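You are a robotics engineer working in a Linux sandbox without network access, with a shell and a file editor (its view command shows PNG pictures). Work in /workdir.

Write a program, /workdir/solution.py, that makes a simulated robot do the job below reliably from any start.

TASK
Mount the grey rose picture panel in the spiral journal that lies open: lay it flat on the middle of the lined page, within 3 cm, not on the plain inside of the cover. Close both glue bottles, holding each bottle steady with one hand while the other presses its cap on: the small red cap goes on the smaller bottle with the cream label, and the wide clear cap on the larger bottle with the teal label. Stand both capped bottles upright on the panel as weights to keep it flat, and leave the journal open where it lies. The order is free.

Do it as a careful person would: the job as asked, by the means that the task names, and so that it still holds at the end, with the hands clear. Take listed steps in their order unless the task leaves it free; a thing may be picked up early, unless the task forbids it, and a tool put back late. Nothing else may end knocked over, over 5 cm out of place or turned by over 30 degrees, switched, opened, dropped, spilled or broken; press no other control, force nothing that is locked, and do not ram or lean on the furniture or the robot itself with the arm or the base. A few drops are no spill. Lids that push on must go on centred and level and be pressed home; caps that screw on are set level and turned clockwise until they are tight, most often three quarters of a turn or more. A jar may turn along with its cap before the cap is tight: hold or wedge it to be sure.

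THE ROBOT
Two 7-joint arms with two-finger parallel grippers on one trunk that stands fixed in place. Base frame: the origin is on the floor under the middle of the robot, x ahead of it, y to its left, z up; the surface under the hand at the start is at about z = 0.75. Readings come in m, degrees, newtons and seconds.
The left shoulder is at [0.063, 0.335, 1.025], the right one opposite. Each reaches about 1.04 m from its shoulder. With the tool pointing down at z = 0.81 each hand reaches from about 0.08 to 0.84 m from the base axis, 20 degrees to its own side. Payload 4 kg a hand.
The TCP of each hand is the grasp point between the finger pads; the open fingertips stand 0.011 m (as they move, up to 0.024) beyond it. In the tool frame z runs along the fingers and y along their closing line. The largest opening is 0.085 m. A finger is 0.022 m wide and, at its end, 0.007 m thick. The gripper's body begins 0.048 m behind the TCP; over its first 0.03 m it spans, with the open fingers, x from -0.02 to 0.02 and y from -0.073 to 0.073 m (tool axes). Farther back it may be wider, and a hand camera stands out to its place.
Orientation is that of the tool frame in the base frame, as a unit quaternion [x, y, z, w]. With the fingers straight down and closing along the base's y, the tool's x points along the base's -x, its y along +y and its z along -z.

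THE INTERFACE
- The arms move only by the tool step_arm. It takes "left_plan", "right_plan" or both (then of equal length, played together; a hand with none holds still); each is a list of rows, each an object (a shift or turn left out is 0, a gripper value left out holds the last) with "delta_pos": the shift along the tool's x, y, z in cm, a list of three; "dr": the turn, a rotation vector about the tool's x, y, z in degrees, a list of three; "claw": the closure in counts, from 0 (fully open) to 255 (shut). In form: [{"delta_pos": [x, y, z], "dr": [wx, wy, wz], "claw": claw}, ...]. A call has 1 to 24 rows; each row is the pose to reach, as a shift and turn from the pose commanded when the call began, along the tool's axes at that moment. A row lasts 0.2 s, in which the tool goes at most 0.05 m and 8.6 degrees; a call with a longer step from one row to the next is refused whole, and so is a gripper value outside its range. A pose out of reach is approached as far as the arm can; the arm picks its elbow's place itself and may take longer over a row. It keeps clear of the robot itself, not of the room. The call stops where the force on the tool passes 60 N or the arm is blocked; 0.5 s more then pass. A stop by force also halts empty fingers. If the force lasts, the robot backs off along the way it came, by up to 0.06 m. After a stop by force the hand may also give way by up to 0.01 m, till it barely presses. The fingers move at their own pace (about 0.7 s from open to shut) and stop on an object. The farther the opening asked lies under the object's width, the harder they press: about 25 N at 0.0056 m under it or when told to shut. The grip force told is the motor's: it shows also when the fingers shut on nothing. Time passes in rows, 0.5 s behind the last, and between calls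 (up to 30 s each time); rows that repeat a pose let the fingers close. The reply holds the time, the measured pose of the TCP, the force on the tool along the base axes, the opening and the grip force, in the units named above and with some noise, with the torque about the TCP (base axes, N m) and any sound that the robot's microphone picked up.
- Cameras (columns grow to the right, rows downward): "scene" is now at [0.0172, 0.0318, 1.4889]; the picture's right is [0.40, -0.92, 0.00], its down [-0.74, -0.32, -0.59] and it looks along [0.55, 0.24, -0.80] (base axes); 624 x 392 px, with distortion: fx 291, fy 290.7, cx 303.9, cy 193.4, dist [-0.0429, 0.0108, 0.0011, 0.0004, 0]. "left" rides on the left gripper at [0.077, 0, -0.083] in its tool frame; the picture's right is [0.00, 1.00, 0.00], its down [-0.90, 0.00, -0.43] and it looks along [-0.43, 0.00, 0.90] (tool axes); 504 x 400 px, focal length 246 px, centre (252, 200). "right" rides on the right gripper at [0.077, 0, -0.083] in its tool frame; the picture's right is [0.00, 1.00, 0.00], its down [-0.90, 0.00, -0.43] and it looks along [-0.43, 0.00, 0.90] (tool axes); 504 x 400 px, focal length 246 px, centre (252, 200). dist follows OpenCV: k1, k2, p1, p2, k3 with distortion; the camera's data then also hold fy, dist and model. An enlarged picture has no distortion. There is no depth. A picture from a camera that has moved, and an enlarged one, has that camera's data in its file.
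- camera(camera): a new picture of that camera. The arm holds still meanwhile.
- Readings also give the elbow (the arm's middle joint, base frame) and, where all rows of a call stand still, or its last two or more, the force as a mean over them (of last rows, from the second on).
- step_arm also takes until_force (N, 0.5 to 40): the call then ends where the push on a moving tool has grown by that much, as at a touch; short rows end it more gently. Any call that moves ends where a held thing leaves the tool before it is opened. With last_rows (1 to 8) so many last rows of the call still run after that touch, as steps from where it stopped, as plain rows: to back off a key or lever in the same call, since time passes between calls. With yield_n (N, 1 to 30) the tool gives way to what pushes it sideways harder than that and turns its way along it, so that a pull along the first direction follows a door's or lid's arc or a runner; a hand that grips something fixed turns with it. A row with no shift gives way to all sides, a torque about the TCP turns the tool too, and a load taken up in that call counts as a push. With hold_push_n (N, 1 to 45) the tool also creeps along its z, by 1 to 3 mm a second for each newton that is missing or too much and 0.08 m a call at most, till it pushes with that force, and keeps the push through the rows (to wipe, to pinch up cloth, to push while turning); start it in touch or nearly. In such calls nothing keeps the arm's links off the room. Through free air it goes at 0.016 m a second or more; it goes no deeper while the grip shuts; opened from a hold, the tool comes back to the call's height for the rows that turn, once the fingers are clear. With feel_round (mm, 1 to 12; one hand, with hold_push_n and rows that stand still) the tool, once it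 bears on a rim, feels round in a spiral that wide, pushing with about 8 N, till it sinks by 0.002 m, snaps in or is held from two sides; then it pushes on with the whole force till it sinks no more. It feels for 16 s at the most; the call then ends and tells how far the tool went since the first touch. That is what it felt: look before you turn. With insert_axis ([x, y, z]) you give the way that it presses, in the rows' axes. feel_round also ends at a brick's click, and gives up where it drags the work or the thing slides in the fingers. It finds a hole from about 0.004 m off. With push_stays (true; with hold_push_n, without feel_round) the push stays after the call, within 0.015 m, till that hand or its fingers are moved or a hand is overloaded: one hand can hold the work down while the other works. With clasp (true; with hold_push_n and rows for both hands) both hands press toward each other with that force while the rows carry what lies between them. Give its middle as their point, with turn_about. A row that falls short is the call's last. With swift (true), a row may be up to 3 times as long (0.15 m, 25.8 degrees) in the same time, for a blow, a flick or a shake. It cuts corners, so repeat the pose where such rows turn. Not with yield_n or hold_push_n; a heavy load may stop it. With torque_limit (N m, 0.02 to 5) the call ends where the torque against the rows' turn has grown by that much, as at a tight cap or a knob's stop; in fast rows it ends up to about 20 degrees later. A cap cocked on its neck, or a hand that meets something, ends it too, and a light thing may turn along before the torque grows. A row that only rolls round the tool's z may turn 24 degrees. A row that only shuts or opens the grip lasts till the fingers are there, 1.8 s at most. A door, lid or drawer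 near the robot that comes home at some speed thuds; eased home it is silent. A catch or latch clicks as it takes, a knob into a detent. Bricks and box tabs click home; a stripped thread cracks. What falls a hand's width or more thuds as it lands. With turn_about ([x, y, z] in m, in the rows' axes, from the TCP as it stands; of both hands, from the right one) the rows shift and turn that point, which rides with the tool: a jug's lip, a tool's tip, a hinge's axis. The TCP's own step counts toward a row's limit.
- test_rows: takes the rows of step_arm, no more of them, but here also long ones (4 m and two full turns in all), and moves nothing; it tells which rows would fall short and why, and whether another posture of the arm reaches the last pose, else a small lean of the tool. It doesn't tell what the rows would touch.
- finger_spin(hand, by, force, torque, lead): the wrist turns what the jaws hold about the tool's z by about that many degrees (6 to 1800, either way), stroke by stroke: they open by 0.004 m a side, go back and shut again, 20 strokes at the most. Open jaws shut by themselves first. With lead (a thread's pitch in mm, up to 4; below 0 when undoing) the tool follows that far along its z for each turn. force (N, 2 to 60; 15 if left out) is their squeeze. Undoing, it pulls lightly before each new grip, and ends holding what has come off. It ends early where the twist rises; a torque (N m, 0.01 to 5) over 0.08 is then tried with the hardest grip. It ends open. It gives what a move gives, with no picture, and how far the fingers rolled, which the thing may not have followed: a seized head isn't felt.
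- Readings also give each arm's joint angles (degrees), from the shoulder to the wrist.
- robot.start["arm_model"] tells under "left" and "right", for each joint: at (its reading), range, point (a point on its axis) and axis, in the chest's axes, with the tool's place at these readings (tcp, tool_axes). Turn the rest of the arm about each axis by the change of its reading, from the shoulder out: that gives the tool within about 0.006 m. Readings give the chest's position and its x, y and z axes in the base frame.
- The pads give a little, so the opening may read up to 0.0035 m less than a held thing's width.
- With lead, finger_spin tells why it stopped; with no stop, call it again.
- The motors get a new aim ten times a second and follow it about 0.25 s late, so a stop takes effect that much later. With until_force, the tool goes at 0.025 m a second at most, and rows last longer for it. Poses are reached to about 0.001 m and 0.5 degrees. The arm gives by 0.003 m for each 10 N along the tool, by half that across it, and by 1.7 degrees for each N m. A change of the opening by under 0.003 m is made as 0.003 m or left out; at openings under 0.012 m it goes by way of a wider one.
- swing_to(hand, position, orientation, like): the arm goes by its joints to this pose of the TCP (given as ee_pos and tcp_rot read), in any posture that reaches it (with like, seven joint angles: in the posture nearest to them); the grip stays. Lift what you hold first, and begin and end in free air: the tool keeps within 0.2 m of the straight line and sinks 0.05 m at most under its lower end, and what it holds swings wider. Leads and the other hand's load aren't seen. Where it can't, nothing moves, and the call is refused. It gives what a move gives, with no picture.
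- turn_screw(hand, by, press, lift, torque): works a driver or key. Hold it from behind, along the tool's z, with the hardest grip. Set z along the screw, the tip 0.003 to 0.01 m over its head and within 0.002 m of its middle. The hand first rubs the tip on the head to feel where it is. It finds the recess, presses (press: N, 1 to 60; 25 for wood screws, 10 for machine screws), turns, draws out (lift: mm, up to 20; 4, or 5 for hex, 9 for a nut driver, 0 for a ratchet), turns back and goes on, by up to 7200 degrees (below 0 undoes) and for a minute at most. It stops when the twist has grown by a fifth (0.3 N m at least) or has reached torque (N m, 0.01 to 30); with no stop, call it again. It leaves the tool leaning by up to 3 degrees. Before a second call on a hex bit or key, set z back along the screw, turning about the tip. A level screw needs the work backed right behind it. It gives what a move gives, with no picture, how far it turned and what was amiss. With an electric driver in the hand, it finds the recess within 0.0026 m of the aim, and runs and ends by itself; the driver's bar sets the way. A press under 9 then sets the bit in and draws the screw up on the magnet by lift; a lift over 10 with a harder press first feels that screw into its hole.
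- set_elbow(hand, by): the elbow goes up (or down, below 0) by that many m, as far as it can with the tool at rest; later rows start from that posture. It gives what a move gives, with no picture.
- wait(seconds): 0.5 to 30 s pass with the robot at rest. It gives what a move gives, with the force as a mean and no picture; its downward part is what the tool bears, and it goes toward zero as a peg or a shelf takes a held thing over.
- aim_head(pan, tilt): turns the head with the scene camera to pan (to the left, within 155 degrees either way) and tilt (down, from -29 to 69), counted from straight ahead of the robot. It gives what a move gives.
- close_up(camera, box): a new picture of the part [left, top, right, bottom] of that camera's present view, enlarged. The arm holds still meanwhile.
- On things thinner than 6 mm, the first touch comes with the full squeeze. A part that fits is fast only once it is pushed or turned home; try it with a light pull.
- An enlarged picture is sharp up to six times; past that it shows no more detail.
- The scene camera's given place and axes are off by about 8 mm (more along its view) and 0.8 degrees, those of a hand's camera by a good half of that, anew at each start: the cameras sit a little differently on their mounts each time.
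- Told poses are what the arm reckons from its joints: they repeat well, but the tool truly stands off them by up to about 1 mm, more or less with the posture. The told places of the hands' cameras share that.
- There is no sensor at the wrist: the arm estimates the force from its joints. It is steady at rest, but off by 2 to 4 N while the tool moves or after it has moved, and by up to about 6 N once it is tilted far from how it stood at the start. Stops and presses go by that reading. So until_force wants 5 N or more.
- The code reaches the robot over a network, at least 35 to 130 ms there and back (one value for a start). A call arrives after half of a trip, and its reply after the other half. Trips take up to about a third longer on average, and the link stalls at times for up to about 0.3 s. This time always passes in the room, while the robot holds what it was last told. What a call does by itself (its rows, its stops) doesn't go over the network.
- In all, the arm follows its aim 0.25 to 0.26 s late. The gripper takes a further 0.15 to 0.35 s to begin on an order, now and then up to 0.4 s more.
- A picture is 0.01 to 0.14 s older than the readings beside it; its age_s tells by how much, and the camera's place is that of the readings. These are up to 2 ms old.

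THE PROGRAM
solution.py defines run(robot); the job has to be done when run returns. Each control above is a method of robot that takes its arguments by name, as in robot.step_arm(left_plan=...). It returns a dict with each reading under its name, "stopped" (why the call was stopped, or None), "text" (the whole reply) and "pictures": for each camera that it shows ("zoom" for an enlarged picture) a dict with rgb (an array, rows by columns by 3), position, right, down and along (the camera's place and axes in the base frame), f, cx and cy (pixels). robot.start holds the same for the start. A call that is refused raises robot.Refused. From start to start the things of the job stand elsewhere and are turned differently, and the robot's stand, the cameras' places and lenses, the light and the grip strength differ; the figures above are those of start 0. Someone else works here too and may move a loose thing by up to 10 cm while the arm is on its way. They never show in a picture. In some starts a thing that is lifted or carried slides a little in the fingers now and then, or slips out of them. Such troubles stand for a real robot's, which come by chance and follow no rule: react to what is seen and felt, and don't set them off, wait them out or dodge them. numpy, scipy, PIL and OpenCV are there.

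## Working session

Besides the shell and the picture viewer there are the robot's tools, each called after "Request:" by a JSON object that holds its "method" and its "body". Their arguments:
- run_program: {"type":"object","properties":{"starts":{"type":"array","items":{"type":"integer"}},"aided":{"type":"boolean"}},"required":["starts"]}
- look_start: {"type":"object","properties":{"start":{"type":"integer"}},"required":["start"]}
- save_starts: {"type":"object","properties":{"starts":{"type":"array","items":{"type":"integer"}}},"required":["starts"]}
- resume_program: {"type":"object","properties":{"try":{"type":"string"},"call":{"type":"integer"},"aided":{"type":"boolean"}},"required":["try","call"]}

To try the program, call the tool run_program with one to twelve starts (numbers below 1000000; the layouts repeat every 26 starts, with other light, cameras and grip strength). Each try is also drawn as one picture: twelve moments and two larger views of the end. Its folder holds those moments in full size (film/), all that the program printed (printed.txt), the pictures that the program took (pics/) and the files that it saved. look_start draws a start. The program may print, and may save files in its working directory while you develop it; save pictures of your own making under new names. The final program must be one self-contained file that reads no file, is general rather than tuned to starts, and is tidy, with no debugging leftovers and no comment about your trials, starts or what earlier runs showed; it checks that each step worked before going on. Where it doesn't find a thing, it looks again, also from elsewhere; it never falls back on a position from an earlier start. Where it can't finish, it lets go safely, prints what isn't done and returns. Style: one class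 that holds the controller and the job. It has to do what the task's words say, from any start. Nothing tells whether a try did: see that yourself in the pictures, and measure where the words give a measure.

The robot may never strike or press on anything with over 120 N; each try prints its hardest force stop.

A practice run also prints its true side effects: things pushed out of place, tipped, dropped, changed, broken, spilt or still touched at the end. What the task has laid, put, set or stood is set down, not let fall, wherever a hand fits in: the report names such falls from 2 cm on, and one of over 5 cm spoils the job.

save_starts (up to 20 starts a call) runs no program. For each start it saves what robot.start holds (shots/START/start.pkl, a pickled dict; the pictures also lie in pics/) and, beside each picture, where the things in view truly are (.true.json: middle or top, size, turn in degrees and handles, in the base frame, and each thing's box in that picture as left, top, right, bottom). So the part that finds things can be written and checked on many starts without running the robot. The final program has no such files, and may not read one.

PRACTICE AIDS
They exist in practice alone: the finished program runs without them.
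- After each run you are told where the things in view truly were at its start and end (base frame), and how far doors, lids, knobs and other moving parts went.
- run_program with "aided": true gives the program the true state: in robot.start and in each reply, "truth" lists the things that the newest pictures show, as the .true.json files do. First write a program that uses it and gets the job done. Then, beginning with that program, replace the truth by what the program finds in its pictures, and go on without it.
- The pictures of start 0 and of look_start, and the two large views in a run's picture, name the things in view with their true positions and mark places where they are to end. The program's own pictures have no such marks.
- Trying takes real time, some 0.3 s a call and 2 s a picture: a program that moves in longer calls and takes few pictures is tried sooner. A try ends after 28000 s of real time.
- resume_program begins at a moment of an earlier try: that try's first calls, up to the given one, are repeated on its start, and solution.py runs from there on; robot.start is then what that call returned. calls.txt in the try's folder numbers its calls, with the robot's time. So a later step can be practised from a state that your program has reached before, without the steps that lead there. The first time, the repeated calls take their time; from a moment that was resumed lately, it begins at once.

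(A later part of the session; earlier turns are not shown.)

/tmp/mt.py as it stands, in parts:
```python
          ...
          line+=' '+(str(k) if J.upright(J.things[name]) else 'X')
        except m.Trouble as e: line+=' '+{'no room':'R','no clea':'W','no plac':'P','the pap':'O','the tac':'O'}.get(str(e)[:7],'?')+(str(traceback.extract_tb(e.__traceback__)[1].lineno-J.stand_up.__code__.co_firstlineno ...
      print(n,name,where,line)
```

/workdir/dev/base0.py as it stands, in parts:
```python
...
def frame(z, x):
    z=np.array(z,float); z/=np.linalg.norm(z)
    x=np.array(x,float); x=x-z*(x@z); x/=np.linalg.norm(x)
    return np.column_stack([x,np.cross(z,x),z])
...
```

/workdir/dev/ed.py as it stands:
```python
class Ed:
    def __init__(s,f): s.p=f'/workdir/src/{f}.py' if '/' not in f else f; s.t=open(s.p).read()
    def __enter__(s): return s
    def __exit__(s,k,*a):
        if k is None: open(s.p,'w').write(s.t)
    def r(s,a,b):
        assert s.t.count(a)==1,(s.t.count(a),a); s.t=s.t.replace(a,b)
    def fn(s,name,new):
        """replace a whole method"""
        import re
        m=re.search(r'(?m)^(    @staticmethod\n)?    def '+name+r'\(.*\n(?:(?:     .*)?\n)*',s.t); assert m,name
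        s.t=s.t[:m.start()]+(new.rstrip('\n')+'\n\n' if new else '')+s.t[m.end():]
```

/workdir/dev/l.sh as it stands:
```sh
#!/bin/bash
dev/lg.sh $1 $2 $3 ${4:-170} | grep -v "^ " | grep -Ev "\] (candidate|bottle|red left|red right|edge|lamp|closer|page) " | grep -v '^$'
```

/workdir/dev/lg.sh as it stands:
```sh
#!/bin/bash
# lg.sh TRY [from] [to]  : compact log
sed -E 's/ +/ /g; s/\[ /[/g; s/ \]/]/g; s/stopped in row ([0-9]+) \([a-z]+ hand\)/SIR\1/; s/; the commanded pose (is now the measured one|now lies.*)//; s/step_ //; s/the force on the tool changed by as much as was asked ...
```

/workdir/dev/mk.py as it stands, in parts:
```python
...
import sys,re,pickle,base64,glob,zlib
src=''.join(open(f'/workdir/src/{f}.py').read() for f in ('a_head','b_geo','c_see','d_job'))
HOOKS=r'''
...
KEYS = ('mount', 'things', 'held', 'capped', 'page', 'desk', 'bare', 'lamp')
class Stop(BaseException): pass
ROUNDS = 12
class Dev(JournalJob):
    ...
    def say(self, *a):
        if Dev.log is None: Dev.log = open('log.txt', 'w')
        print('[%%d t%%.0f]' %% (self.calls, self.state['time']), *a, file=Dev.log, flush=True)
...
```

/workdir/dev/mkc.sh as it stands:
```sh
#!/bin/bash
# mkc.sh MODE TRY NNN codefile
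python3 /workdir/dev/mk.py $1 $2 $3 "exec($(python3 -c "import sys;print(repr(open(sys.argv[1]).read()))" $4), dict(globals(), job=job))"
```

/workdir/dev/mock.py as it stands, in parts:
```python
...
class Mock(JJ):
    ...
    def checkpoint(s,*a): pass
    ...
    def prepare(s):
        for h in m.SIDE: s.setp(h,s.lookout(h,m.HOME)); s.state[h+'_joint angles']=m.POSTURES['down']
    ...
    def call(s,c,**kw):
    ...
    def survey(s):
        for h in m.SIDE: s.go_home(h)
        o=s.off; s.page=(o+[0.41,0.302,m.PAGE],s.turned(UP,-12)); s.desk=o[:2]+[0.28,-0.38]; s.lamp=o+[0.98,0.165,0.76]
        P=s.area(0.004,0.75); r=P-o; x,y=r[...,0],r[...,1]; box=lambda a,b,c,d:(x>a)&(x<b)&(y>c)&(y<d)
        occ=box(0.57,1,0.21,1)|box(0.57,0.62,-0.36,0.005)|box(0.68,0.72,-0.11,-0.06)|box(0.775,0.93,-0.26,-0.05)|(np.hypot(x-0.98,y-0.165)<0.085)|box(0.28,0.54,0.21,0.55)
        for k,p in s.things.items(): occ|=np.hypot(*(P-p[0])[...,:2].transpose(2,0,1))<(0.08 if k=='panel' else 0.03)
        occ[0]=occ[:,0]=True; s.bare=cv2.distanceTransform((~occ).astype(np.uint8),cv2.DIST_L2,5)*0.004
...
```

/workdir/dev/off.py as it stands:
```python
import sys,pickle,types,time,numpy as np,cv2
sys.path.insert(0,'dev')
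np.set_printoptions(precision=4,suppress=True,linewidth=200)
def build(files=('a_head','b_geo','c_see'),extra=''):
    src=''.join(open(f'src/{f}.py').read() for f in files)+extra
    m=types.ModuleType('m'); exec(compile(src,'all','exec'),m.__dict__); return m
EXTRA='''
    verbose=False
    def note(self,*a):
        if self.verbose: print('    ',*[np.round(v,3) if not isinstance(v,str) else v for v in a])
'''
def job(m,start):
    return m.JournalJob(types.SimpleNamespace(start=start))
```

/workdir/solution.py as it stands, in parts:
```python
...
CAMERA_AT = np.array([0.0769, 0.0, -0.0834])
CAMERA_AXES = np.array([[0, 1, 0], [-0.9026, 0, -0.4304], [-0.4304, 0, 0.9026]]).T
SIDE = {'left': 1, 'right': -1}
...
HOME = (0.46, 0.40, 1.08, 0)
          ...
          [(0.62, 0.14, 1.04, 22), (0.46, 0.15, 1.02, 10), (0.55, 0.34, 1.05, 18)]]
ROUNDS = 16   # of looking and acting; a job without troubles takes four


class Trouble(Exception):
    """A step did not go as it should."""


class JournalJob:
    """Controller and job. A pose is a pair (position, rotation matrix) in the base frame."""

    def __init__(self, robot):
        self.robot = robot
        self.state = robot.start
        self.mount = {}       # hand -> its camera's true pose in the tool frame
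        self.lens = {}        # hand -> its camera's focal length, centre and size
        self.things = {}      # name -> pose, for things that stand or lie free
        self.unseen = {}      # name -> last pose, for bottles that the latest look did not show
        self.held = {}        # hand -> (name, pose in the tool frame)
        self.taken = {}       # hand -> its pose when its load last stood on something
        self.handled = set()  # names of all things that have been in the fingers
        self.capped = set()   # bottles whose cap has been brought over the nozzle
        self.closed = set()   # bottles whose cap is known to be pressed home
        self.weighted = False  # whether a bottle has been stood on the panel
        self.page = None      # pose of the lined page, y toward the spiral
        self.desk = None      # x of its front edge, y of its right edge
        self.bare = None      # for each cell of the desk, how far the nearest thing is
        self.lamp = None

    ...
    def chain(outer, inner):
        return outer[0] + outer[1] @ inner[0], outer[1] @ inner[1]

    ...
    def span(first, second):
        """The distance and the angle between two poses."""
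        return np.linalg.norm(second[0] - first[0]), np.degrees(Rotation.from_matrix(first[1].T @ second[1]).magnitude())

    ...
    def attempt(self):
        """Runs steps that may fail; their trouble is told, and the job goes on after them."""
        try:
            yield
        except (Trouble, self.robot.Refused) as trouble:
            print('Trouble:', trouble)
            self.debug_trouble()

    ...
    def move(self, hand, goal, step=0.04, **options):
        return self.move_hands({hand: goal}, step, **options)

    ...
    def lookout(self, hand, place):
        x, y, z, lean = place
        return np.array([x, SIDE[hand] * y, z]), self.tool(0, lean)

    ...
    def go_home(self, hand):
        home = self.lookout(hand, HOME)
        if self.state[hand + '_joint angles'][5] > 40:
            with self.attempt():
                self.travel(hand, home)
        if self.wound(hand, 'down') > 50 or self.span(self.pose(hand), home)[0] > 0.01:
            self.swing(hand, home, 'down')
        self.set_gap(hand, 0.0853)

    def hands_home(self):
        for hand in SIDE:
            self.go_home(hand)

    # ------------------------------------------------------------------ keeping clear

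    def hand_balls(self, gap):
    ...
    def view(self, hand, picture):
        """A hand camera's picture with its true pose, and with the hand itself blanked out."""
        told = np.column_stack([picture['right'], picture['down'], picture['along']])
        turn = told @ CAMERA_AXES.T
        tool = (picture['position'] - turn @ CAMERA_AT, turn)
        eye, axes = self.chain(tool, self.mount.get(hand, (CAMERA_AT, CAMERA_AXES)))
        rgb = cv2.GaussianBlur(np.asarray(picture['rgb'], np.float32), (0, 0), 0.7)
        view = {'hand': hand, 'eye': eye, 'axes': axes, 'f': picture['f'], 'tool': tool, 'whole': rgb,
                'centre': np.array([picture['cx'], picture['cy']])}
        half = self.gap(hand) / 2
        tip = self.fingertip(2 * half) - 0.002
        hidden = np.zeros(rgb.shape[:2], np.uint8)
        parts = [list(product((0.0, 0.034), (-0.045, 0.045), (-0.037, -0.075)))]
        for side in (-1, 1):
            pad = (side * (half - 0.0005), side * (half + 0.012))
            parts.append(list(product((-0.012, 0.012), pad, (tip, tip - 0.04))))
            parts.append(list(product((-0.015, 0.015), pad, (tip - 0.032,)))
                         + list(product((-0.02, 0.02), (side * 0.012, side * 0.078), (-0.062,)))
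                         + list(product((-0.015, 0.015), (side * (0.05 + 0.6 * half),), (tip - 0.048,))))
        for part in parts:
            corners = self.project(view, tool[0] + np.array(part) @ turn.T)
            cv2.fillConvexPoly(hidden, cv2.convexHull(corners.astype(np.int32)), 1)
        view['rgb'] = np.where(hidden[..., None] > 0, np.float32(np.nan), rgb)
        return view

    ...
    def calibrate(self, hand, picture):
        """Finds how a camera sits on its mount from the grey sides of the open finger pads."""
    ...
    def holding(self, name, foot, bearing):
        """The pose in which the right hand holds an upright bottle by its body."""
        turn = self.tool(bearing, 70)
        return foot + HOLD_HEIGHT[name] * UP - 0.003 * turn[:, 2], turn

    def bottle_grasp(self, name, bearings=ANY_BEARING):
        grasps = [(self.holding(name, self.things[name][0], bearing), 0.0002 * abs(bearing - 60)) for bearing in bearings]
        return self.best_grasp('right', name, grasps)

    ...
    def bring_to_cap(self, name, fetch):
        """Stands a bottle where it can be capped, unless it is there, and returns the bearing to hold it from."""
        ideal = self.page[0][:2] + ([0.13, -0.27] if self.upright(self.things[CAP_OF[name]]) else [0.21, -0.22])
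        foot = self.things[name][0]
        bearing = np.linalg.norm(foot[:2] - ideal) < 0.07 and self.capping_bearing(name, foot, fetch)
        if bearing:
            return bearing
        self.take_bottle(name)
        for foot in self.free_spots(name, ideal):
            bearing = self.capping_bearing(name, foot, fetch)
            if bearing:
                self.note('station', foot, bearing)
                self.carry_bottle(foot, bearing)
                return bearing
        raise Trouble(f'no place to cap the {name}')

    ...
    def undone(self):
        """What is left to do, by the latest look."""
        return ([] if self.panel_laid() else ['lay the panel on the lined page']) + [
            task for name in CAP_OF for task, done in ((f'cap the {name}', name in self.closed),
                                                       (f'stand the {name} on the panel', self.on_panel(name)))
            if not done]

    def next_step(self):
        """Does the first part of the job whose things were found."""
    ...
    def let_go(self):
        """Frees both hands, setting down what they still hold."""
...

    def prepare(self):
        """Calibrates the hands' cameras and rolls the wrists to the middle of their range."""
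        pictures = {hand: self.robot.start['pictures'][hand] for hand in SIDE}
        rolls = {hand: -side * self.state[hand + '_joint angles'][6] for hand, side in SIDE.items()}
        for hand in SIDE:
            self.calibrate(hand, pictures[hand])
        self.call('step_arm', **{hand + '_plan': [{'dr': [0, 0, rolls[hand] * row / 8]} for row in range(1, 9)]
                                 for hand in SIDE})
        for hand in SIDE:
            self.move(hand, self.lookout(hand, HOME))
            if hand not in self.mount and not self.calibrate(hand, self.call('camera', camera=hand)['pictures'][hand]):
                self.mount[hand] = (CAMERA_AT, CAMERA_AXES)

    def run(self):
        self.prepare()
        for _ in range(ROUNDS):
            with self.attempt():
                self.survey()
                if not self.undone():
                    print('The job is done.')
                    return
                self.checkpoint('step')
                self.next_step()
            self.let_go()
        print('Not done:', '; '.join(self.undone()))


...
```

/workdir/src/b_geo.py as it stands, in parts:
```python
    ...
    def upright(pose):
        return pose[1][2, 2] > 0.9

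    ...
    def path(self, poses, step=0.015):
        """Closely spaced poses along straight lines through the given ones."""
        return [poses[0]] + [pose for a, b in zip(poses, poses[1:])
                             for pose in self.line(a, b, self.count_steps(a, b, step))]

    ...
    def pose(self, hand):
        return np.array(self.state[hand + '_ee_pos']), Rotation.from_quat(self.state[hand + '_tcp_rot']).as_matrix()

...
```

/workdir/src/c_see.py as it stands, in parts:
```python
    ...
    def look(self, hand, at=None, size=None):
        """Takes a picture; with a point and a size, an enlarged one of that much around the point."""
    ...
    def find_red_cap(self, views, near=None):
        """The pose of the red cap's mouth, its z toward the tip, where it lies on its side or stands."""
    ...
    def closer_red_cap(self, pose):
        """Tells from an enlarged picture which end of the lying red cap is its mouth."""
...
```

```bash
cd /workdir && cat > /tmp/e.py <<'EOF'
import sys; sys.path.insert(0,'dev')
from ed import Ed
with Ed('c_see') as e:
    e.fn('closer_red_cap','''    def closer_red_cap(self, pose):
        """Tells from an enlarged picture which end of the red cap is its mouth."""
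        middle = pose[0] + 0.0126 * pose[1][:, 2]
        return self.find_red_cap([self.look('left', middle, 0.1)], middle) or pose
''')
with Ed('d_job') as e:
    e.r("if found.get('red cap') and not self.upright(found['red cap']):","if found.get('red cap'):")
EOF
python3 /tmp/e.py; cat > /tmp/mv.py <<'EOF'
import glob,pickle,zlib,numpy as np
# things whose true place changed by >1.5 cm between checkpoints before they were ever gripped or dragged
N={'rose picture panel':'panel','tacky glue bottle':'tacky bottle','paper glue bottle':'paper bottle','clear glue cap':'clear cap','red nozzle cap':'red cap'}
import re
for run in sorted(glob.glob('runs/02[2-8]_*')):
    first={}
    for l in open(run+'/log.txt'):
        m=re.match(r'\[(\d+) t\d+\] grip (\w+(?: [a-z]+)?) ',l)
        if m: first.setdefault(m.group(2),int(m.group(1)))
    seen={}; out=[]
    for f in sorted(glob.glob(run+'/cp_*')):
        n=int(f.split('cp_')[1][:3])
        if 'survey' in f: continue
        T=pickle.loads(zlib.decompress(open(f,'rb').read()))['truth']
        for k,t in T.items():
            if k=='rose picture panel' or n>first.get(N.get(k),9999)-1: continue
            c=np.array(t['centre'])
            if k in seen and np.linalg.norm(c-seen[k])>0.015 and 'rose' not in k and 'stud' not in k: out.append(f'{k}@{n} {np.round(c-seen[k],3)}')
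            seen[k]=c
    if out: print(run,out[:5])
EOF
python3 /tmp/mv.py 2>&1 | cut -c1-300 | head -30
```

```text
(no output)
```

```bash
cd /workdir && cat > /tmp/c.py <<'EOF'
job.handled=set()
todo={'panel':[0.06,-0.05,0],'tacky bottle':[0.05,0.06,0],'clear cap':[0.07,-0.05,0],'red cap':[-0.09,-0.02,0],'paper bottle':[-0.06,0.07,0]}
def off(name):
    if name in todo and name in job.things:
        job.things[name]=(job.things[name][0]+todo.pop(name),job.things[name][1]); job.say('OFFSET',name)
reach, drag = job.reach_for, job.drag_panel
job.reach_for=lambda h,n,c:(off(n),reach(h,n,c))[1]
job.drag_panel=lambda h,g:(off('panel'),drag(h,g))[1]
EOF
dev/mkc.sh dev 026_start60 014 /tmp/c.py
```

```text
resume at call 14
1648 lines
```

Request:
{"method": "resume_program", "body": {"try": "026_start60", "call": 14, "aided": true}}

```text
start 60: the program crashed; ended at 32 s after 9 calls; force stops 0; side effects: none; picture: runs/034_start60/film.png
truly, at the start (base frame, m): rose picture panel middle [0.365, 0.004, 0.751], turned -90.0 degrees; first chipboard page of the brown journal middle [0.41, 0.252, 0.765], turned to -0.0 degrees (shut 0.0, open 180.0); paper glue bottle middle [0.545, -0.227, 0.806], turned 0.0 degrees; tacky glue bottle middle [0.654, -0.045, 0.815], turned 161.0 degrees; second chipboard page of the brown journal middle [0.411, 0.252, 0.762], turned to -0.0 degrees (shut 0.0, open 180.0); third chipboard page of the brown journal middle [0.411, 0.252, 0.76], turned to -0.0 degrees (shut 0.0, open 180.0); fourth chipboard page of the brown journal middle [0.41, 0.252, 0.758], turned to -0.0 degrees (shut 0.0, open 180.0); fifth chipboard page of the brown journal middle [0.411, 0.252, 0.756], turned to -0.0 degrees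 (shut 0.0, open 180.0); sixth chipboard page of the brown journal middle [0.411, 0.252, 0.753], turned to -0.0 degrees (shut 0.0, open 180.0); brown spiral journal middle [0.412, 0.26, 0.761], turned -102.0 degrees; clear glue cap middle [0.52, 0.1, 0.767], turned -90.0 degrees; bone folder middle [0.595, -0.133, 0.752], turned 82.0 degrees; pencil middle [0.575, -0.32, 0.754], turned -87.0 degrees; brown journal cover middle [0.442, 0.401, 0.751], turned to 180.0 degrees (shut 0.0, open 180.0)
truly, at the end (base frame, m): rose picture panel middle [0.365, 0.004, 0.751], turned -90.0 degrees; first chipboard page of the brown journal middle [0.41, 0.252, 0.765], turned to -0.0 degrees (shut 0.0, open 180.0); paper glue bottle middle [0.545, -0.227, 0.806], turned 0.0 degrees; tacky glue bottle middle [0.654, -0.045, 0.815], turned 161.0 degrees; bone folder middle [0.595, -0.133, 0.752], turned 82.0 degrees; pencil middle [0.575, -0.32, 0.754], turned -87.0 degrees; small pale pink paper rose middle [0.716, 0.249, 0.759], turned 89.0 degrees; ivory paper rosebud middle [0.706, 0.274, 0.757], turned -12.0 degrees; clear glue cap middle [0.52, 0.1, 0.767], turned -90.0 degrees; eraser middle [0.7, -0.135, 0.756], turned -70.0 degrees; small pale pink paper rose middle [0.728, 0.278, 0.759], turned -120.0 degrees; pale pink paper rosebud middle [0.739, 0.258, 0.758], turned 155.0 degrees; small pale pink paper rose middle [0.75, 0.238, 0.759], turned 96.0 degrees; small pale pink paper rose middle [0.747, 0.288, 0.764], turned 119.0 degrees; lamp shade middle [0.942, 0.085, 1.064], turned to 0.0 degrees (shut -35.0, open 20.0); medium pale pink paper rose middle [0.76, 0.266, 0.76], turned -117.0 degrees
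truly, parts that move: first chipboard page of the brown journal turns from 0 (shut) to 180 (open) degrees: -0 at the start, -0 to -0 on the way, -0 at the end; second chipboard page of the brown journal turns from 0 (shut) to 180 (open) degrees: -0 at the start, -0 to -0 on the way, -0 at the end; third chipboard page of the brown journal turns from 0 (shut) to 180 (open) degrees: -0 at the start, -0 to -0 on the way, -0 at the end; fourth chipboard page of the brown journal turns from 0 (shut) to 180 (open) degrees: -0 at the start, -0 to -0 on the way, -0 at the end; fifth chipboard page of the brown journal turns from 0 (shut) to 180 (open) degrees: -0 at the start, -0 to -0 on the way, -0 at the end; sixth chipboard page of the brown journal turns from 0 (shut) to 180 (open) degrees: -0 at the start, -0 to -0 on the way, -0 at the end; brown journal cover turns from 0 (shut) to 180 (open) degrees: 180 at the start, 180 to 180 on the way, 180 at the end; lamp shade turns from -35 (shut) to 20 (open) degrees: 0 at the start, 0 to 0 on the way, 0 at the end
Traceback (most recent call last):
  File "solution.py", line 1646, in run
    job.run()
    ~~~~~~~^^
  File "solution.py", line 1588, in run
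    self.survey()
    ~~~~~~~~~~~^^
  File "solution.py", line 983, in survey
    self.checkpoint('survey', views)
    ~~~~~~~~~~~~~~~^^^^^^^^^^^^^^^^^
  File "solution.py", line 1635, in checkpoint
    open('cp_%03d_%s.pkl' % (self.calls, tag), 'wb').write(zlib.compress(pickle.dumps({'job': d, 'views': pack, 'truth': dict(self.truth)}), 1))
                                                                         ~~~~~~~~~~~~^^^^^^^^^^^^^^^^^^^^^^^^^^^^^^^^^^^^^^^^^^^^^^^^^^^^^^
_pickle.PicklingError: Can't pickle <function <lambda> at 0x7ff1dea58e00>: import of module '<run_path>' failed
```

```bash
cd /workdir && sed -i 's/^job.reach_for=lambda h,n,c/Dev.reach_for=lambda s,h,n,c/; s/^job.drag_panel=lambda h,g/Dev.drag_panel=lambda s,h,g/' /tmp/c.py && dev/mkc.sh dev 026_start60 014 /tmp/c.py
```

```text
resume at call 14
1648 lines
```

Request:
{"method": "resume_program", "body": {"try": "026_start60", "call": 14, "aided": true}}

```text
start 60: the program ran to its end; ended at 506 s after 318 calls; force stops 0; side effects: none; picture: runs/035_start60/film.png
truly, at the start (base frame, m): rose picture panel middle [0.365, 0.004, 0.751], turned -90.0 degrees; first chipboard page of the brown journal middle [0.41, 0.252, 0.765], turned to -0.0 degrees (shut 0.0, open 180.0); paper glue bottle middle [0.545, -0.227, 0.806], turned 0.0 degrees; tacky glue bottle middle [0.654, -0.045, 0.815], turned 161.0 degrees; second chipboard page of the brown journal middle [0.411, 0.252, 0.762], turned to -0.0 degrees (shut 0.0, open 180.0); third chipboard page of the brown journal middle [0.411, 0.252, 0.76], turned to -0.0 degrees (shut 0.0, open 180.0); fourth chipboard page of the brown journal middle [0.41, 0.252, 0.758], turned to -0.0 degrees (shut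 0.0, open 180.0); fifth chipboard page of the brown journal middle [0.411, 0.252, 0.756], turned to -0.0 degrees (shut 0.0, open 180.0); sixth chipboard page of the brown journal middle [0.411, 0.252, 0.753], turned to -0.0 degrees (shut 0.0, open 180.0); brown spiral journal middle [0.412, 0.26, 0.761], turned -102.0 degrees; clear glue cap middle [0.52, 0.1, 0.767], turned -90.0 degrees; bone folder middle [0.595, -0.133, 0.752], turned 82.0 degrees; pencil middle [0.575, -0.32, 0.754], turned -87.0 degrees; brown journal cover middle [0.442, 0.401, 0.751], turned to 180.0 degrees (shut 0.0, open 180.0)
truly, at the end (base frame, m): rose picture panel middle [0.408, 0.264, 0.766], turned -103.0 degrees; first chipboard page of the brown journal middle [0.41, 0.252, 0.765], turned to -0.0 degrees (shut 0.0, open 180.0); paper glue bottle middle [0.377, 0.249, 0.823], turned 7.0 degrees; tacky glue bottle middle [0.449, 0.273, 0.832], turned 135.0 degrees; clear glue cap middle [0.449, 0.273, 0.887], turned -67.0 degrees; red nozzle cap middle [0.377, 0.249, 0.873], turned -100.0 degrees; brown journal cover middle [0.442, 0.401, 0.751], turned to 180.0 degrees (shut 0.0, open 180.0); second chipboard page of the brown journal middle [0.411, 0.252, 0.762], turned to -0.0 degrees (shut 0.0, open 180.0); pencil middle [0.575, -0.32, 0.754], turned -87.0 degrees; fourth chipboard page of the brown journal middle [0.41, 0.252, 0.758], turned to -0.0 degrees (shut 0.0, open 180.0); brown spiral journal middle [0.412, 0.26, 0.761], turned -102.0 degrees; ivory paper rosebud middle [0.706, 0.274, 0.757], turned -12.0 degrees; card sheet middle [0.709, 0.511, 0.752], its own corners [[0.567, 0.618, 0.752], [0.572, 0.398, 0.752], [0.852, 0.404, 0.752], [0.847, 0.624, 0.752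]], 100% lying open; small pale pink paper rose middle [0.728, 0.278, 0.759], turned -120.0 degrees; small pale pink paper rose middle [0.716, 0.249, 0.759], turned 89.0 degrees; bone folder middle [0.595, -0.133, 0.752], turned 82.0 degrees
truly, parts that move: first chipboard page of the brown journal turns from 0 (shut) to 180 (open) degrees: -0 at the start, -0 to -0 on the way, -0 at the end; second chipboard page of the brown journal turns from 0 (shut) to 180 (open) degrees: -0 at the start, -0 to -0 on the way, -0 at the end; third chipboard page of the brown journal turns from 0 (shut) to 180 (open) degrees: -0 at the start, -0 to -0 on the way, -0 at the end; fourth chipboard page of the brown journal turns from 0 (shut) to 180 (open) degrees: -0 at the start, -0 to -0 on the way, -0 at the end; fifth chipboard page of the brown journal turns from 0 (shut) to 180 (open) degrees: -0 at the start, -0 to -0 on the way, -0 at the end; sixth chipboard page of the brown journal turns from 0 (shut) to 180 (open) degrees: -0 at the start, -0 to -0 on the way, -0 at the end; brown journal cover turns from 0 (shut) to 180 (open) degrees: 180 at the start, 180 to 180 on the way, 180 at the end; lamp shade turns from -35 (shut) to 20 (open) degrees: 0 at the start, 0 to 0 on the way, 0 at the end
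Trouble: the tacky bottle is not where it was
The job is done.
calls 332 time 506.1
```

```bash
cd /workdir && grep -E "OFFSET|\] survey|grip|again|down|Trouble|overhang|station|park" runs/035_start60/log.txt | grep -v checkpoint | cut -c1-150; n=$(grep -m1 "OFFSET tacky" runs/035_start60/log.txt | cut -d' ' -f1 | tr -d '['); sed -n "/OFFSET tacky/,/checkpoint trouble/p" runs/035_start60/log.txt | cut -c1-170 | grep -v "^ " | head -30
```

```text
[25 t42] survey [0.411 0.249 0.766] tacky bottle [ 0.651 -0.048  0.75 ] paper bottle [ 0.545 -0.225  0.75 ] clear cap [0.519 0.099 0.75 ] red cap [0.8
[25 t42] overhang [-40.742 406.864   0.   ] 0.454
[25 t42] OFFSET panel
[47 t74] overhang [-7.328 50.93   0.   ] -3.566
[61 t88] overhang [-1.014  5.867  0.   ] -1.253
[72 t103] grip panel 1.2 [-3.251 -0.259 56.904]
[100 t159] survey [0.411 0.249 0.766] tacky bottle [ 0.651 -0.048  0.75 ] paper bottle [ 0.545 -0.226  0.75 ] clear cap [0.519 0.099 0.75 ] red cap [0
[101 t165] OFFSET tacky bottle
[108 t176] again tacky bottle [ 0.302 -4.329 -0.   ] 0.128
    self.grip_bottle(name)
  File "solution.py", line 1139, in grip_bottle
    was, now = self.things[name], self.look_again(hand, name)
  File "solution.py", line 1023, in look_again
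    raise Trouble(f'the {name} is not where it was')
<run_path>.Trouble: the tacky bottle is not where it was
[125 t200] survey [0.411 0.25  0.766] tacky bottle [ 0.652 -0.045  0.75 ] paper bottle [ 0.545 -0.225  0.75 ] clear cap [0.519 0.099 0.75 ] red cap [0
[131 t212] again tacky bottle [ 1.555  2.172 -0.   ] 0.877
[133 t214] again tacky bottle [ 0.832 -0.972 -0.   ] 0.667
[135 t217] grip tacky bottle 41.6 [-62.031   0.009  25.443]
[135 t217] station [ 0.536 -0.006  0.75 ] 70
[143 t230] down tacky bottle [-0.129 -0.389 25.412]
[150 t237] again tacky bottle [-2.196  1.791 -0.   ] 0.704
[152 t239] again tacky bottle [ 0.575 -1.383 -0.   ] 0.565
[154 t242] grip tacky bottle 41.2 [-61.766  -0.722  26.424]
[154 t242] OFFSET clear cap
[159 t248] again clear cap [ 3.991 -0.741  0.   ] 0.138
[166 t253] again clear cap [-0.675 -1.605  0.   ] 0.981
[168 t254] again clear cap [-0.281  0.449  0.   ] 0.986
[170 t258] grip clear cap 13.3 [ 0.336  0.055 42.501]
[188 t291] down tacky bottle [ 0.697  0.811 -0.059]
[212 t331] survey [0.409 0.249 0.766] tacky bottle [0.449 0.267 0.767] paper bottle [ 0.545 -0.225  0.75 ] red cap [0.811 0.184 0.759] panel [0.411 0.
[212 t331] OFFSET red cap
[217 t337] again red cap [0. 0. 0.] 0.0
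[225 t347] again red cap [-2.779 -0.71  -0.   ] 0.98
[227 t349] again red cap [ 0.335  0.266 -0.   ] 0.915
[231 t355] grip red cap 12.0 [-13.822   0.423  14.969]
[238 t364] again red cap [-1.446  0.117 -0.   ] 0.912
[243 t378] OFFSET paper bottle
[248 t383] again paper bottle [ 0.514 -0.697  0.   ] 0.097
[255 t389] again paper bottle [ 0.403  0.102 -0.   ] 0.72
[257 t391] again paper bottle [ 0.121 -1.081  0.   ] 0.778
[259 t394] grip paper bottle 33.5 [-50.573  -0.149  22.156]
[259 t394] station [0.6  0.01 0.75] 70
[264 t406] down paper bottle [ 0.205  0.708 -0.102]
[270 t411] again paper bottle [-0.347  1.832 -0.   ] 0.749
[272 t413] again paper bottle [ 0.372 -0.83  -0.   ] 0.669
[274 t416] grip paper bottle 33.1 [-51.122  -0.157  21.537]
[279 t422] again red cap [-0.306  0.738 -0.   ] 0.699
[281 t424] again red cap [ 0.584  0.079 -0.   ] 0.663
[285 t430] grip red cap 12.3 [-14.551  -0.512  19.409]
[309 t475] down paper bottle [ 0.659 -0.393  4.983]
[332 t506] survey [0.409 0.249 0.766] tacky bottle [0.446 0.268 0.767] paper bottle [0.374 0.245 0.767] panel [0.411 0.259 0.767]
[101 t165] OFFSET tacky bottle
[102 t166]    step_ right [ 0.62 -0.1   1.03] q [-28  34 -44 120  45 -30  -5] F [-0.7, -0.6, -1.0] gap 0.0705  
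[103 t166] way right 3
[104 t169]    step_ right [ 0.676 -0.082  0.965] q [ -35   98 -108   84   62   46   39] F [-0.3, -2.4, 1.6] gap 0.0705  
[105 t171] elbow [ 0.384 -0.589  1.095] [-37.2  81.2 -83.   84.4  19.5  31.   67.6]
[106 t173]    step_ right [ 0.676 -0.082  0.851] q [-37  93 -79  84  24  28  76] F [-0.7, -1.9, 0.1] gap 0.0705  
[107 t176] elbow [ 0.408 -0.54   1.132] [-30.   75.9 -51.9  84.2 -40.2  32.1 124.2]
[108 t176] == checkpoint again
[108 t176] again tacky bottle [ 0.302 -4.329 -0.   ] 0.128
[109 t176] candidate tacky bottle [ 0.656 -0.012  0.75 ] [0. 0. 1.] [0.27]
[109 t176] bottle tacky bottle [ 0.656 -0.012  0.75 ] 0.022 False False
[109 t176] candidate tacky bottle [0.636 0.076 0.75 ] [0. 0. 1.] [0.333]
[109 t176] bottle tacky bottle [0.636 0.076 0.75 ] 0.028 False True
[109 t176] candidate tacky bottle [ 0.728 -0.025  0.75 ] [-0. -0.  1.] [0.161]
[109 t176] bottle tacky bottle [ 0.728 -0.025  0.75 ] 0.006 False False
[109 t176] candidate tacky bottle [ 0.713 -0.038  0.75 ] [-0.  0.  1.] [0.121]
[109 t176] bottle tacky bottle [ 0.713 -0.038  0.75 ] 0.003 False True
[109 t176] candidate tacky bottle [0.631 0.148 0.75 ] [-0. -0.  1.] [0.374]
[109 t176] bottle tacky bottle [0.631 0.148 0.75 ] 0.029 True True
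[109 t176]    ~~~~~~~~~~~~~~~~^^^^^^
<run_path>.Trouble: the tacky bottle is not where it was

[109 t176] == checkpoint trouble
```

```bash
cd /workdir && dev/l.sh 035_start60 135 146 200 | cut -c1-200; dev/l.sh 035_start60 298 311 200 | cut -c1-200; grep -h "\] down" runs/02[2-8]*/log.txt | sed 's/.*down//' | tr -d '[]' | awk '{z=$NF; if (z>3||z<-3) print}' | head -30;  grep -h "\] down" runs/02[2-8]*/log.txt | wc -l
```

```text
[135 t217] right [0.655 -0.046 0.817] q [-19 78 -40 70 140 -53 -56] F [-3.8, -2.4, -1.5] gap 0.0416 
[135 t217] grip tacky bottle 41.6 [-62.031 0.009 25.443]
[135 t217] station [0.536 -0.006 0.75] 70
[136 t218] right [0.655 -0.047 0.856] q [-19 74 -40 71 140 -54 -58] F [-2.0, -1.6, -2.2] gap 0.0416 H[-1 2 -26]/1 
[137 t218] way right 3
[138 t221] right [0.631 0.008 0.856] q [-22 74 -51 89 129 -28 -48] F [-0.6, -3.2, -3.6] gap 0.0416 H[0 3 -26]/1 
[139 t224] right [0.534 -0.009 0.856] q [-38 99 -83 118 131 20 -32] F [-2.3, -1.7, -0.6] gap 0.0416 H[1 2 -26]/1 
[140 t226] elbow [0.396 -0.583 1.044] [-35.7 88.3 -72.6 117.6 166.9 12.4 -74.3]
[141 t228] right [0.535 -0.008 0.843] q [-36 91 -73 117 163 13 -67] F [-0.2, -3.6, 0.6] gap 0.0416 H[0 2 -25]/1 SIR6: touch
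[142 t229] right [0.535 -0.008 0.843] q [-36 92 -74 117 159 14 -62] F [-0.8, -1.9, 0.8] gap 0.0416 H[1 2 -25]/1 SIR4: touch
[143 t230] right [0.535 -0.009 0.842] q [-36 92 -74 117 158 13 -62] F [-0.5, -0.6, -0.3] gap 0.0416 H[0 2 -25]/1 SIR4: touch
[143 t230] down tacky bottle [-0.129 -0.389 25.412]
[144 t232] right [0.535 -0.009 0.842] q [-36 92 -74 117 158 13 -62] F [-0.5, -0.1, -1.0] gap 0.0543 
[145 t233] right [0.512 -0.072 0.866] q [-46 88 -74 122 148 8 -53] F [-0.4, -0.8, -0.4] gap 0.0543 
[146 t235] right [0.512 -0.071 0.866] q [-46 88 -74 122 148 8 -53] F [-0.4, -0.7, -0.4] gap 0.0705 
[298 t450] way left 3
[299 t451] left [0.632 0.096 1.004] q [-7 74 -8 43 -73 110 119] F [-3.3, -2.8, -4.0] gap 0.0248 
[300 t455] left [0.459 0.4 1.079] q [7 13 23 86 -6 82 16] F [1.3, -0.2, -1.4] gap 0.0248 
[301 t457] left [0.459 0.4 1.079] q [7 13 23 86 -5 82 16] F [1.5, -0.3, -1.5] gap 0.0852 
[301 t457] == checkpoint capped
[302 t459] right [0.599 0.007 0.853] q [-25 74 -54 105 75 -18 4] F [-0.5, -0.5, -2.3] gap 0.0331 H[1 1 0]/0 
[303 t459] way right 3
[304 t463] right [0.478 0.136 0.853] q [14 63 -38 125 8 -63 36] F [-0.2, -1.1, -0.9] gap 0.0331 H[1 1 -3]/0 
[305 t467] right [0.373 0.246 0.852] q [43 67 -45 117 -27 -83 40] F [0.5, -1.2, 1.1] gap 0.0331 H[1 1 -3]/0 
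[306 t469] right [0.375 0.246 0.853] q [25 65 -42 119 6 -57 40] F [-1.6, -0.5, -1.0] gap 0.0331 H[0 1 -5]/0 
[307 t472] right [0.375 0.246 0.828] q [26 69 -40 118 8 -59 40] F [-2.0, -3.2, 0.6] gap 0.0331 H[1 0 -6]/0 SIR9: touch
[308 t473] right [0.375 0.246 0.827] q [26 69 -40 118 9 -59 40] F [-1.7, -2.8, 0.1] gap 0.0331 H[0 1 -5]/0 SIR3: touch
[309 t475] right [0.375 0.245 0.827] q [26 69 -40 118 9 -59 40] F [-1.3, -2.7, -0.1] gap 0.0331 H[0 1 -5]/0 SIR4: touch
[309 t475] down paper bottle [0.659 -0.393 4.983]
[310 t476] right [0.375 0.245 0.827] q [26 69 -40 118 9 -59 40] F [-1.2, -2.2, -1.0] gap 0.0449 
[311 t478] right [0.353 0.183 0.851] q [22 65 -40 131 10 -66 40] F [-0.8, 0.0, -1.2] gap 0.0449 
 tacky bottle -1.218  0.84   4.52 
 paper bottle  1.55   0.921 21.919
 paper bottle -0.379 -0.158  7.3  
 tacky bottle -1.181 -0.235  4.515
 tacky bottle 0.018 1.488 5.913
 paper bottle 0.479 1.304 9.711
 tacky bottle -0.351  1.79  26.213
 paper bottle  0.181 -0.243 25.89 
 paper bottle  0.812  1.049 20.325
 tacky bottle 0.554 0.744 5.511
 tacky bottle -0.759  0.901  3.22 
 tacky bottle  0.094  1.634 40.02 
 paper bottle -0.657  1.505 21.944
 paper bottle -0.137  0.769 12.39 
167
```

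```bash
cd /workdir && rm -rf src_035 && cp -r src src_035 && python3 dev/mk.py final && awk 'length>120{print FILENAME": "FNR": "length}' solution.py; python3 -m pyflakes solution.py 2>&1 | head; grep -n "note\b\|checkpoint\|debug_\|truth\|open(" solution.py; python3 - <<'EOF'
import ast,re
src=open('/workdir/solution.py').read(); t=ast.parse(src)
for n in ast.walk(t):
    if isinstance(n,ast.FunctionDef):
        if len(re.findall(r'\b'+n.name+r'\b',src))<2: print('unused fn',n.name)
        st={x.id for x in ast.walk(n) if isinstance(x,ast.Name) and isinstance(x.ctx,ast.Store)}|{a.arg for a in n.args.args}
        ld={x.id for x in ast.walk(n) if isinstance(x,ast.Name) and isinstance(x.ctx,ast.Load)}
        if st-ld-{'_','self'}: print(n.name,'unused',st-ld-{'_','self'})
for n in t.body:
    if isinstance(n,ast.Assign):
        for x in ast.walk(n.targets[0]):
            if isinstance(x,ast.Name) and len(re.findall(r'\b'+x.id+r'\b',src))<2: print('unused const',x.id)
for a in set(re.findall(r'self\.(\w+) = ',src)):
    if len(re.findall(r'self\.'+a+r'\b',src))<3: print('attr',a)
EOF
```

```text
1569 lines
solution.py: 128: 121
solution.py: 1030: 122
python3.13: No module named pyflakes
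unused fn __init__
```

```bash
cd /workdir && cat > /tmp/e.py <<'EOF'
import sys,re; sys.path.insert(0,'dev')
from ed import Ed
with Ed('a_head') as e:
    e.r('''class Trouble(Exception):
    """A step did not go as it should."""


''','')
    e.r('''    """Controller and job. A pose is a pair (position, rotation matrix) in the base frame."""
''','''    """Controller and job.

    The job goes in rounds: look over the desk, do the next part that is still undone, let go. A step that
    did not work raises RuntimeError, and the next round starts from what the cameras show then.
    A pose is a pair (position, rotation matrix) in the base frame.
    """
''')
with Ed('b_geo') as e:
    e.r('''        return np.linalg.norm(second[0] - first[0]), np.degrees(Rotation.from_matrix(first[1].T @ second[1]).magnitude())''',
'''        angle = Rotation.from_matrix(first[1].T @ second[1]).magnitude()
        return np.linalg.norm(second[0] - first[0]), np.degrees(angle)''')
    e.r("except (Trouble, self.robot.Refused) as trouble:","except (RuntimeError, ValueError, LookupError, self.robot.Refused) as trouble:")
with Ed('d_job') as e:
    e.r('''        grasps = [(self.holding(name, self.things[name][0], bearing), 0.0002 * abs(bearing - 60)) for bearing in bearings]
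''','''        foot = self.things[name][0]
        grasps = [(self.holding(name, foot, bearing), 0.0002 * abs(bearing - 60)) for bearing in bearings]
''')
    e.fn('prepare','''    def prepare(self):
        """Calibrates the hands' cameras and rolls the wrists to the middle of their range."""
        calibrated = {hand: self.calibrate(hand, self.robot.start['pictures'][hand]) for hand in SIDE}
        rolls = {hand: -side * self.state[hand + '_joint angles'][6] for hand, side in SIDE.items()}
        self.call('step_arm', **{hand + '_plan': [{'dr': [0, 0, rolls[hand] * row / 8]} for row in range(1, 9)]
                                 for hand in SIDE})
        for hand in SIDE:
            self.move(hand, self.lookout(hand, HOME))
            if not calibrated[hand]:
                self.calibrate(hand, self.call('camera', camera=hand)['pictures'][hand])
''')
    e.r('''        self.prepare()
        for _ in range(ROUNDS):
            with self.attempt():
                self.survey()
                if not self.undone():
                    print('The job is done.')
                    return
                self.checkpoint('step')
                self.next_step()
            self.let_go()
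        print('Not done:', '; '.join(self.undone()))
''','''        with self.attempt():
            self.prepare()
        for rounds_left in reversed(range(ROUNDS)):
            with self.attempt():
                self.survey()
                if not self.undone() or not rounds_left:
                    break
                self.checkpoint('step')
                self.next_step()
            self.let_go()
        print('Not done: ' + '; '.join(self.undone()) if self.undone() else 'The job is done.')
''')
with Ed('c_see') as e:
    e.r("self.chain(tool, self.mount.get(hand, (CAMERA_AT, CAMERA_AXES)))","self.chain(tool, self.mount[hand])")
with Ed('a_head') as e:
    e.r("        self.mount = {}       # hand -> its camera's true pose in the tool frame","        self.mount = dict.fromkeys(SIDE, (CAMERA_AT, CAMERA_AXES))   # hand -> its camera's pose in the tool frame")
    e.r("ROUNDS = 16 ","ROUNDS = 18 ")
for f in ('b_geo','c_see','d_job'):
    p=f'/workdir/src/{f}.py'; s=open(p).read(); open(p,'w').write(s.replace('raise Trouble(','raise RuntimeError('))
p='/workdir/dev/mk.py'; s=open(p).read(); open(p,'w').write(s.replace("class Stop(BaseException): pass","class Stop(BaseException): pass\nTrouble = RuntimeError").replace("ROUNDS = 12","ROUNDS = 14"))
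EOF
python3 /tmp/e.py; grep -n Trouble src/*.py; sed -i 's/m.Trouble/RuntimeError/' /tmp/mt.py; python3 dev/mock.py 'range(26)' '[None]' | grep -c OK;  python3 dev/mk.py final && awk 'length>120{print FILENAME": "FNR": "length}' solution.py; grep -n "self.mount\|self.lens" solution.py
```

```text
src/b_geo.py:112:            print('Trouble:', trouble)
26
1570 lines
66:        self.mount = dict.fromkeys(SIDE, (CAMERA_AT, CAMERA_AXES))   # hand -> its camera's pose in the tool frame
67:        self.lens = {}        # hand -> its camera's focal length, centre and size
420:        eye, axes = self.chain(tool, self.mount[hand])
444:        f, centre, (height, width) = self.lens[hand]
445:        eye, axes = self.chain(self.pose(hand), self.mount[hand])
605:        self.lens[hand] = (view['f'], view['centre'], view['rgb'].shape[:2])
624:            self.mount[hand] = (CAMERA_AT + fitted.T @ (view['eye'] - origin), fitted.T @ turn @ CAMERA_AXES)
```

Request:
{"method": "run_program", "body": {"starts": [100,101,102,103,104,105,106,107,108,109], "aided": false}}

```text
start 100: the program ran to its end; ended at 671 s after 423 calls; force stops 0; side effects: none; picture: runs/036_start100/film.png
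truly, at the start (base frame, m): rose picture panel middle [0.361, -0.312, 0.751], turned -90.0 degrees; first chipboard page of the brown journal middle [0.36, 0.252, 0.765], turned to -0.0 degrees (shut 0.0, open 180.0); paper glue bottle middle [0.583, 0.075, 0.806], turned 157.0 degrees; tacky glue bottle middle [0.756, 0.007, 0.815], turned 22.0 degrees; pencil middle [0.525, -0.32, 0.754], turned -87.0 degrees; bone folder middle [0.545, -0.133, 0.752], turned 82.0 degrees; clear glue cap middle [0.47, 0.1, 0.767], turned -90.0 degrees; eraser middle [0.65, -0.135, 0.756], turned -70.0 degrees; second chipboard page of the brown journal middle [0.361, 0.252, 0.762], turned to -0.0 degrees (shut 0.0, open 180.0); fourth chipboard page of the brown journal middle [0.36, 0.252, 0.758], turned to -0.0 degrees (shut 0.0, open 180.0); brown spiral journal middle [0.362, 0.26, 0.761], turned -102.0 degrees; hot glue gun middle [0.804, -0.216, 0.77], turned 90.0 degrees; glue gun trigger middle [0.799, -0.212, 0.77], slid to -0.0 (shut 0.0, open 0.012); small pale pink paper rose middle [0.666, 0.249, 0.759], turned 89.0 degrees; brown journal cover middle [0.392, 0.401, 0.751], turned to 180.0 degrees (shut 0.0, open 180.0); ivory paper rosebud middle [0.656, 0.274, 0.757], turned -12.0 degrees
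truly, at the end (base frame, m): rose picture panel middle [0.362, 0.253, 0.766], turned -102.0 degrees; first chipboard page of the brown journal middle [0.36, 0.252, 0.765], turned to -0.0 degrees (shut 0.0, open 180.0); paper glue bottle middle [0.583, 0.075, 0.806], turned 157.0 degrees; tacky glue bottle middle [0.756, 0.007, 0.815], turned 22.0 degrees; brown journal cover middle [0.392, 0.401, 0.751], turned to 180.0 degrees (shut 0.0, open 180.0); pencil middle [0.525, -0.32, 0.754], turned -87.0 degrees; second chipboard page of the brown journal middle [0.361, 0.252, 0.762], turned to -0.0 degrees (shut 0.0, open 180.0); third chipboard page of the brown journal middle [0.361, 0.252, 0.76], turned to -0.0 degrees (shut 0.0, open 180.0); fourth chipboard page of the brown journal middle [0.36, 0.252, 0.758], turned to -0.0 degrees (shut 0.0, open 180.0); fifth chipboard page of the brown journal middle [0.361, 0.252, 0.756], turned to -0.0 degrees (shut 0.0, open 180.0); brown spiral journal middle [0.362, 0.26, 0.761], turned -102.0 degrees; ivory paper rosebud middle [0.656, 0.274, 0.757], turned -12.0 degrees; card sheet middle [0.659, 0.511, 0.752], its own corners [[0.517, 0.618, 0.752], [0.522, 0.398, 0.752], [0.802, 0.404, 0.752], [0.797, 0.624, 0.752]], 100% lying open; small pale pink paper rose middle [0.678, 0.278, 0.759], turned -120.0 degrees; small pale pink paper rose middle [0.666, 0.249, 0.759], turned 89.0 degrees; small pale pink paper rose middle [0.697, 0.288, 0.764], turned 119.0 degrees
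truly, parts that move: first chipboard page of the brown journal turns from 0 (shut) to 180 (open) degrees: -0 at the start, -0 to -0 on the way, -0 at the end; second chipboard page of the brown journal turns from 0 (shut) to 180 (open) degrees: -0 at the start, -0 to -0 on the way, -0 at the end; fourth chipboard page of the brown journal turns from 0 (shut) to 180 (open) degrees: -0 at the start, -0 to -0 on the way, -0 at the end; glue gun trigger slides from 0 (shut) to 12 (open) mm: -0 at the start, -0 to -0 on the way, -0 at the end; brown journal cover turns from 0 (shut) to 180 (open) degrees: 180 at the start, 180 to 180 on the way, 180 at the end; third chipboard page of the brown journal turns from 0 (shut) to 180 (open) degrees: -0 at the start, -0 to -0 on the way, -0 at the end; fifth chipboard page of the brown journal turns from 0 (shut) to 180 (open) degrees: -0 at the start, -0 to -0 on the way, -0 at the end; sixth chipboard page of the brown journal turns from 0 (shut) to 180 (open) degrees: -0 at the start, -0 to -0 on the way, -0 at the end
Trouble: not all things were found
Trouble: not all things were found
Trouble: not all things were found
Trouble: not all things were found
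Trouble: not all things were found
Trouble: not all things were found
Trouble: not all things were found
Trouble: not all things were found
Trouble: not all things were found
Trouble: not all things were found
Trouble: not all things were found
Trouble: not all things were found
Trouble: not all things were found
Trouble: not all things were found
Trouble: not all things were found
Trouble: not all things were found
Not done: cap the tacky bottle; stand the tacky bottle on the panel; cap the paper bottle; stand the paper bottle on the panel

start 101: the program ran to its end; ended at 559 s after 388 calls; force stops 0; side effects: none; picture: runs/036_start101/film.png
truly, at the start (base frame, m): rose picture panel middle [0.38, -0.183, 0.751], turned -90.0 degrees; first chipboard page of the brown journal middle [0.41, 0.252, 0.765], turned to -0.0 degrees (shut 0.0, open 180.0); paper glue bottle middle [0.724, -0.043, 0.806], turned -44.0 degrees; tacky glue bottle middle [0.713, 0.069, 0.815], turned 66.0 degrees; bone folder middle [0.595, -0.133, 0.752], turned 82.0 degrees; pencil middle [0.575, -0.32, 0.754], turned -87.0 degrees; eraser middle [0.7, -0.135, 0.756], turned -70.0 degrees; clear glue cap middle [0.52, 0.1, 0.767], turned -90.0 degrees; second chipboard page of the brown journal middle [0.41, 0.252, 0.762], turned to -0.0 degrees (shut 0.0, open 180.0); fourth chipboard page of the brown journal middle [0.41, 0.252, 0.758], turned to -0.0 degrees (shut 0.0, open 180.0); brown spiral journal middle [0.412, 0.26, 0.761], turned -102.0 degrees; hot glue gun middle [0.854, -0.216, 0.77], turned 90.0 degrees; glue gun trigger middle [0.849, -0.211, 0.77], slid to -0.0 (shut 0.0, open 0.012); brown journal cover middle [0.442, 0.401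, 0.751], turned to 180.0 degrees (shut 0.0, open 180.0); glazed drip tile middle [0.85, -0.2, 0.753], turned -90.0 degrees; small pale pink paper rose middle [0.716, 0.249, 0.759], turned 89.0 degrees
truly, at the end (base frame, m): rose picture panel middle [0.411, 0.252, 0.766], turned -101.0 degrees; first chipboard page of the brown journal middle [0.41, 0.252, 0.765], turned to -0.0 degrees (shut 0.0, open 180.0); paper glue bottle middle [0.368, 0.23, 0.823], turned -18.0 degrees; tacky glue bottle middle [0.449, 0.258, 0.832], turned 131.0 degrees; clear glue cap middle [0.449, 0.258, 0.887], turned -61.0 degrees; red nozzle cap middle [0.368, 0.23, 0.873], turned -29.0 degrees; brown journal cover middle [0.442, 0.401, 0.751], turned to 180.0 degrees (shut 0.0, open 180.0); second chipboard page of the brown journal middle [0.41, 0.252, 0.762], turned to -0.0 degrees (shut 0.0, open 180.0); third chipboard page of the brown journal middle [0.411, 0.252, 0.76], turned to -0.0 degrees (shut 0.0, open 180.0); pencil middle [0.575, -0.32, 0.754], turned -87.0 degrees; fourth chipboard page of the brown journal middle [0.41, 0.252, 0.758], turned to -0.0 degrees (shut 0.0, open 180.0); brown spiral journal middle [0.412, 0.26, 0.761], turned -102.0 degrees; ivory paper rosebud middle [0.706, 0.274, 0.757], turned -12.0 degrees; card sheet middle [0.709, 0.511, 0.752], its own corners [[0.566, 0.618, 0.752], [0.572, 0.398, 0.752], [0.852, 0.405, 0.752], [0.846, 0.625, 0.752]], 100% lying open; small pale pink paper rose middle [0.728, 0.278, 0.759], turned -120.0 degrees; small pale pink paper rose middle [0.716, 0.249, 0.759], turned 89.0 degrees
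truly, parts that move: first chipboard page of the brown journal turns from 0 (shut) to 180 (open) degrees: -0 at the start, -0 to -0 on the way, -0 at the end; second chipboard page of the brown journal turns from 0 (shut) to 180 (open) degrees: -0 at the start, -0 to -0 on the way, -0 at the end; fourth chipboard page of the brown journal turns from 0 (shut) to 180 (open) degrees: -0 at the start, -0 to -0 on the way, -0 at the end; glue gun trigger slides from 0 (shut) to 12 (open) mm: -0 at the start, -0 to -0 on the way, -0 at the end; brown journal cover turns from 0 (shut) to 180 (open) degrees: 180 at the start, 180 to 180 on the way, 180 at the end; third chipboard page of the brown journal turns from 0 (shut) to 180 (open) degrees: -0 at the start, -0 to -0 on the way, -0 at the end; fifth chipboard page of the brown journal turns from 0 (shut) to 180 (open) degrees: -0 at the start, -0 to -0 on the way, -0 at the end; sixth chipboard page of the brown journal turns from 0 (shut) to 180 (open) degrees: -0 at the start, -0 to -0 on the way, -0 at the end
Trouble: the panel slipped in the fingers
Trouble: the red cap has shifted in the fingers
The job is done.

start 102: the program ran to its end; ended at 400 s after 261 calls; force stops 0; side effects: none; picture: runs/036_start102/film.png
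truly, at the start (base frame, m): rose picture panel middle [0.364, -0.196, 0.751], turned -90.0 degrees; first chipboard page of the brown journal middle [0.41, 0.302, 0.765], turned to -0.0 degrees (shut 0.0, open 180.0); paper glue bottle middle [0.591, 0.111, 0.806], turned -165.0 degrees; tacky glue bottle middle [0.81, 0.091, 0.815], turned 131.0 degrees; clear glue cap middle [0.52, 0.15, 0.767], turned -90.0 degrees; bone folder middle [0.595, -0.083, 0.752], turned 82.0 degrees; second chipboard page of the brown journal middle [0.41, 0.302, 0.762], turned to -0.0 degrees (shut 0.0, open 180.0); fourth chipboard page of the brown journal middle [0.41, 0.302, 0.758], turned to -0.0 degrees (shut 0.0, open 180.0); brown spiral journal middle [0.412, 0.31, 0.761], turned -102.0 degrees; pencil middle [0.575, -0.27, 0.754], turned -87.0 degrees; eraser middle [0.7, -0.085, 0.756], turned -70.0 degrees; small pale pink paper rose middle [0.716, 0.299, 0.759], turned 89.0 degrees; ivory paper rosebud middle [0.706, 0.324, 0.757], turned -12.0 degrees; brown journal cover middle [0.442, 0.451, 0.751], turned to 180.0 degrees (shut 0.0, open 180.0); small pale pink paper rose middle [0.728, 0.328, 0.759], turned -120.0 degrees; pale pink paper rosebud middle [0.739, 0.308, 0.758], turned 155.0 degrees
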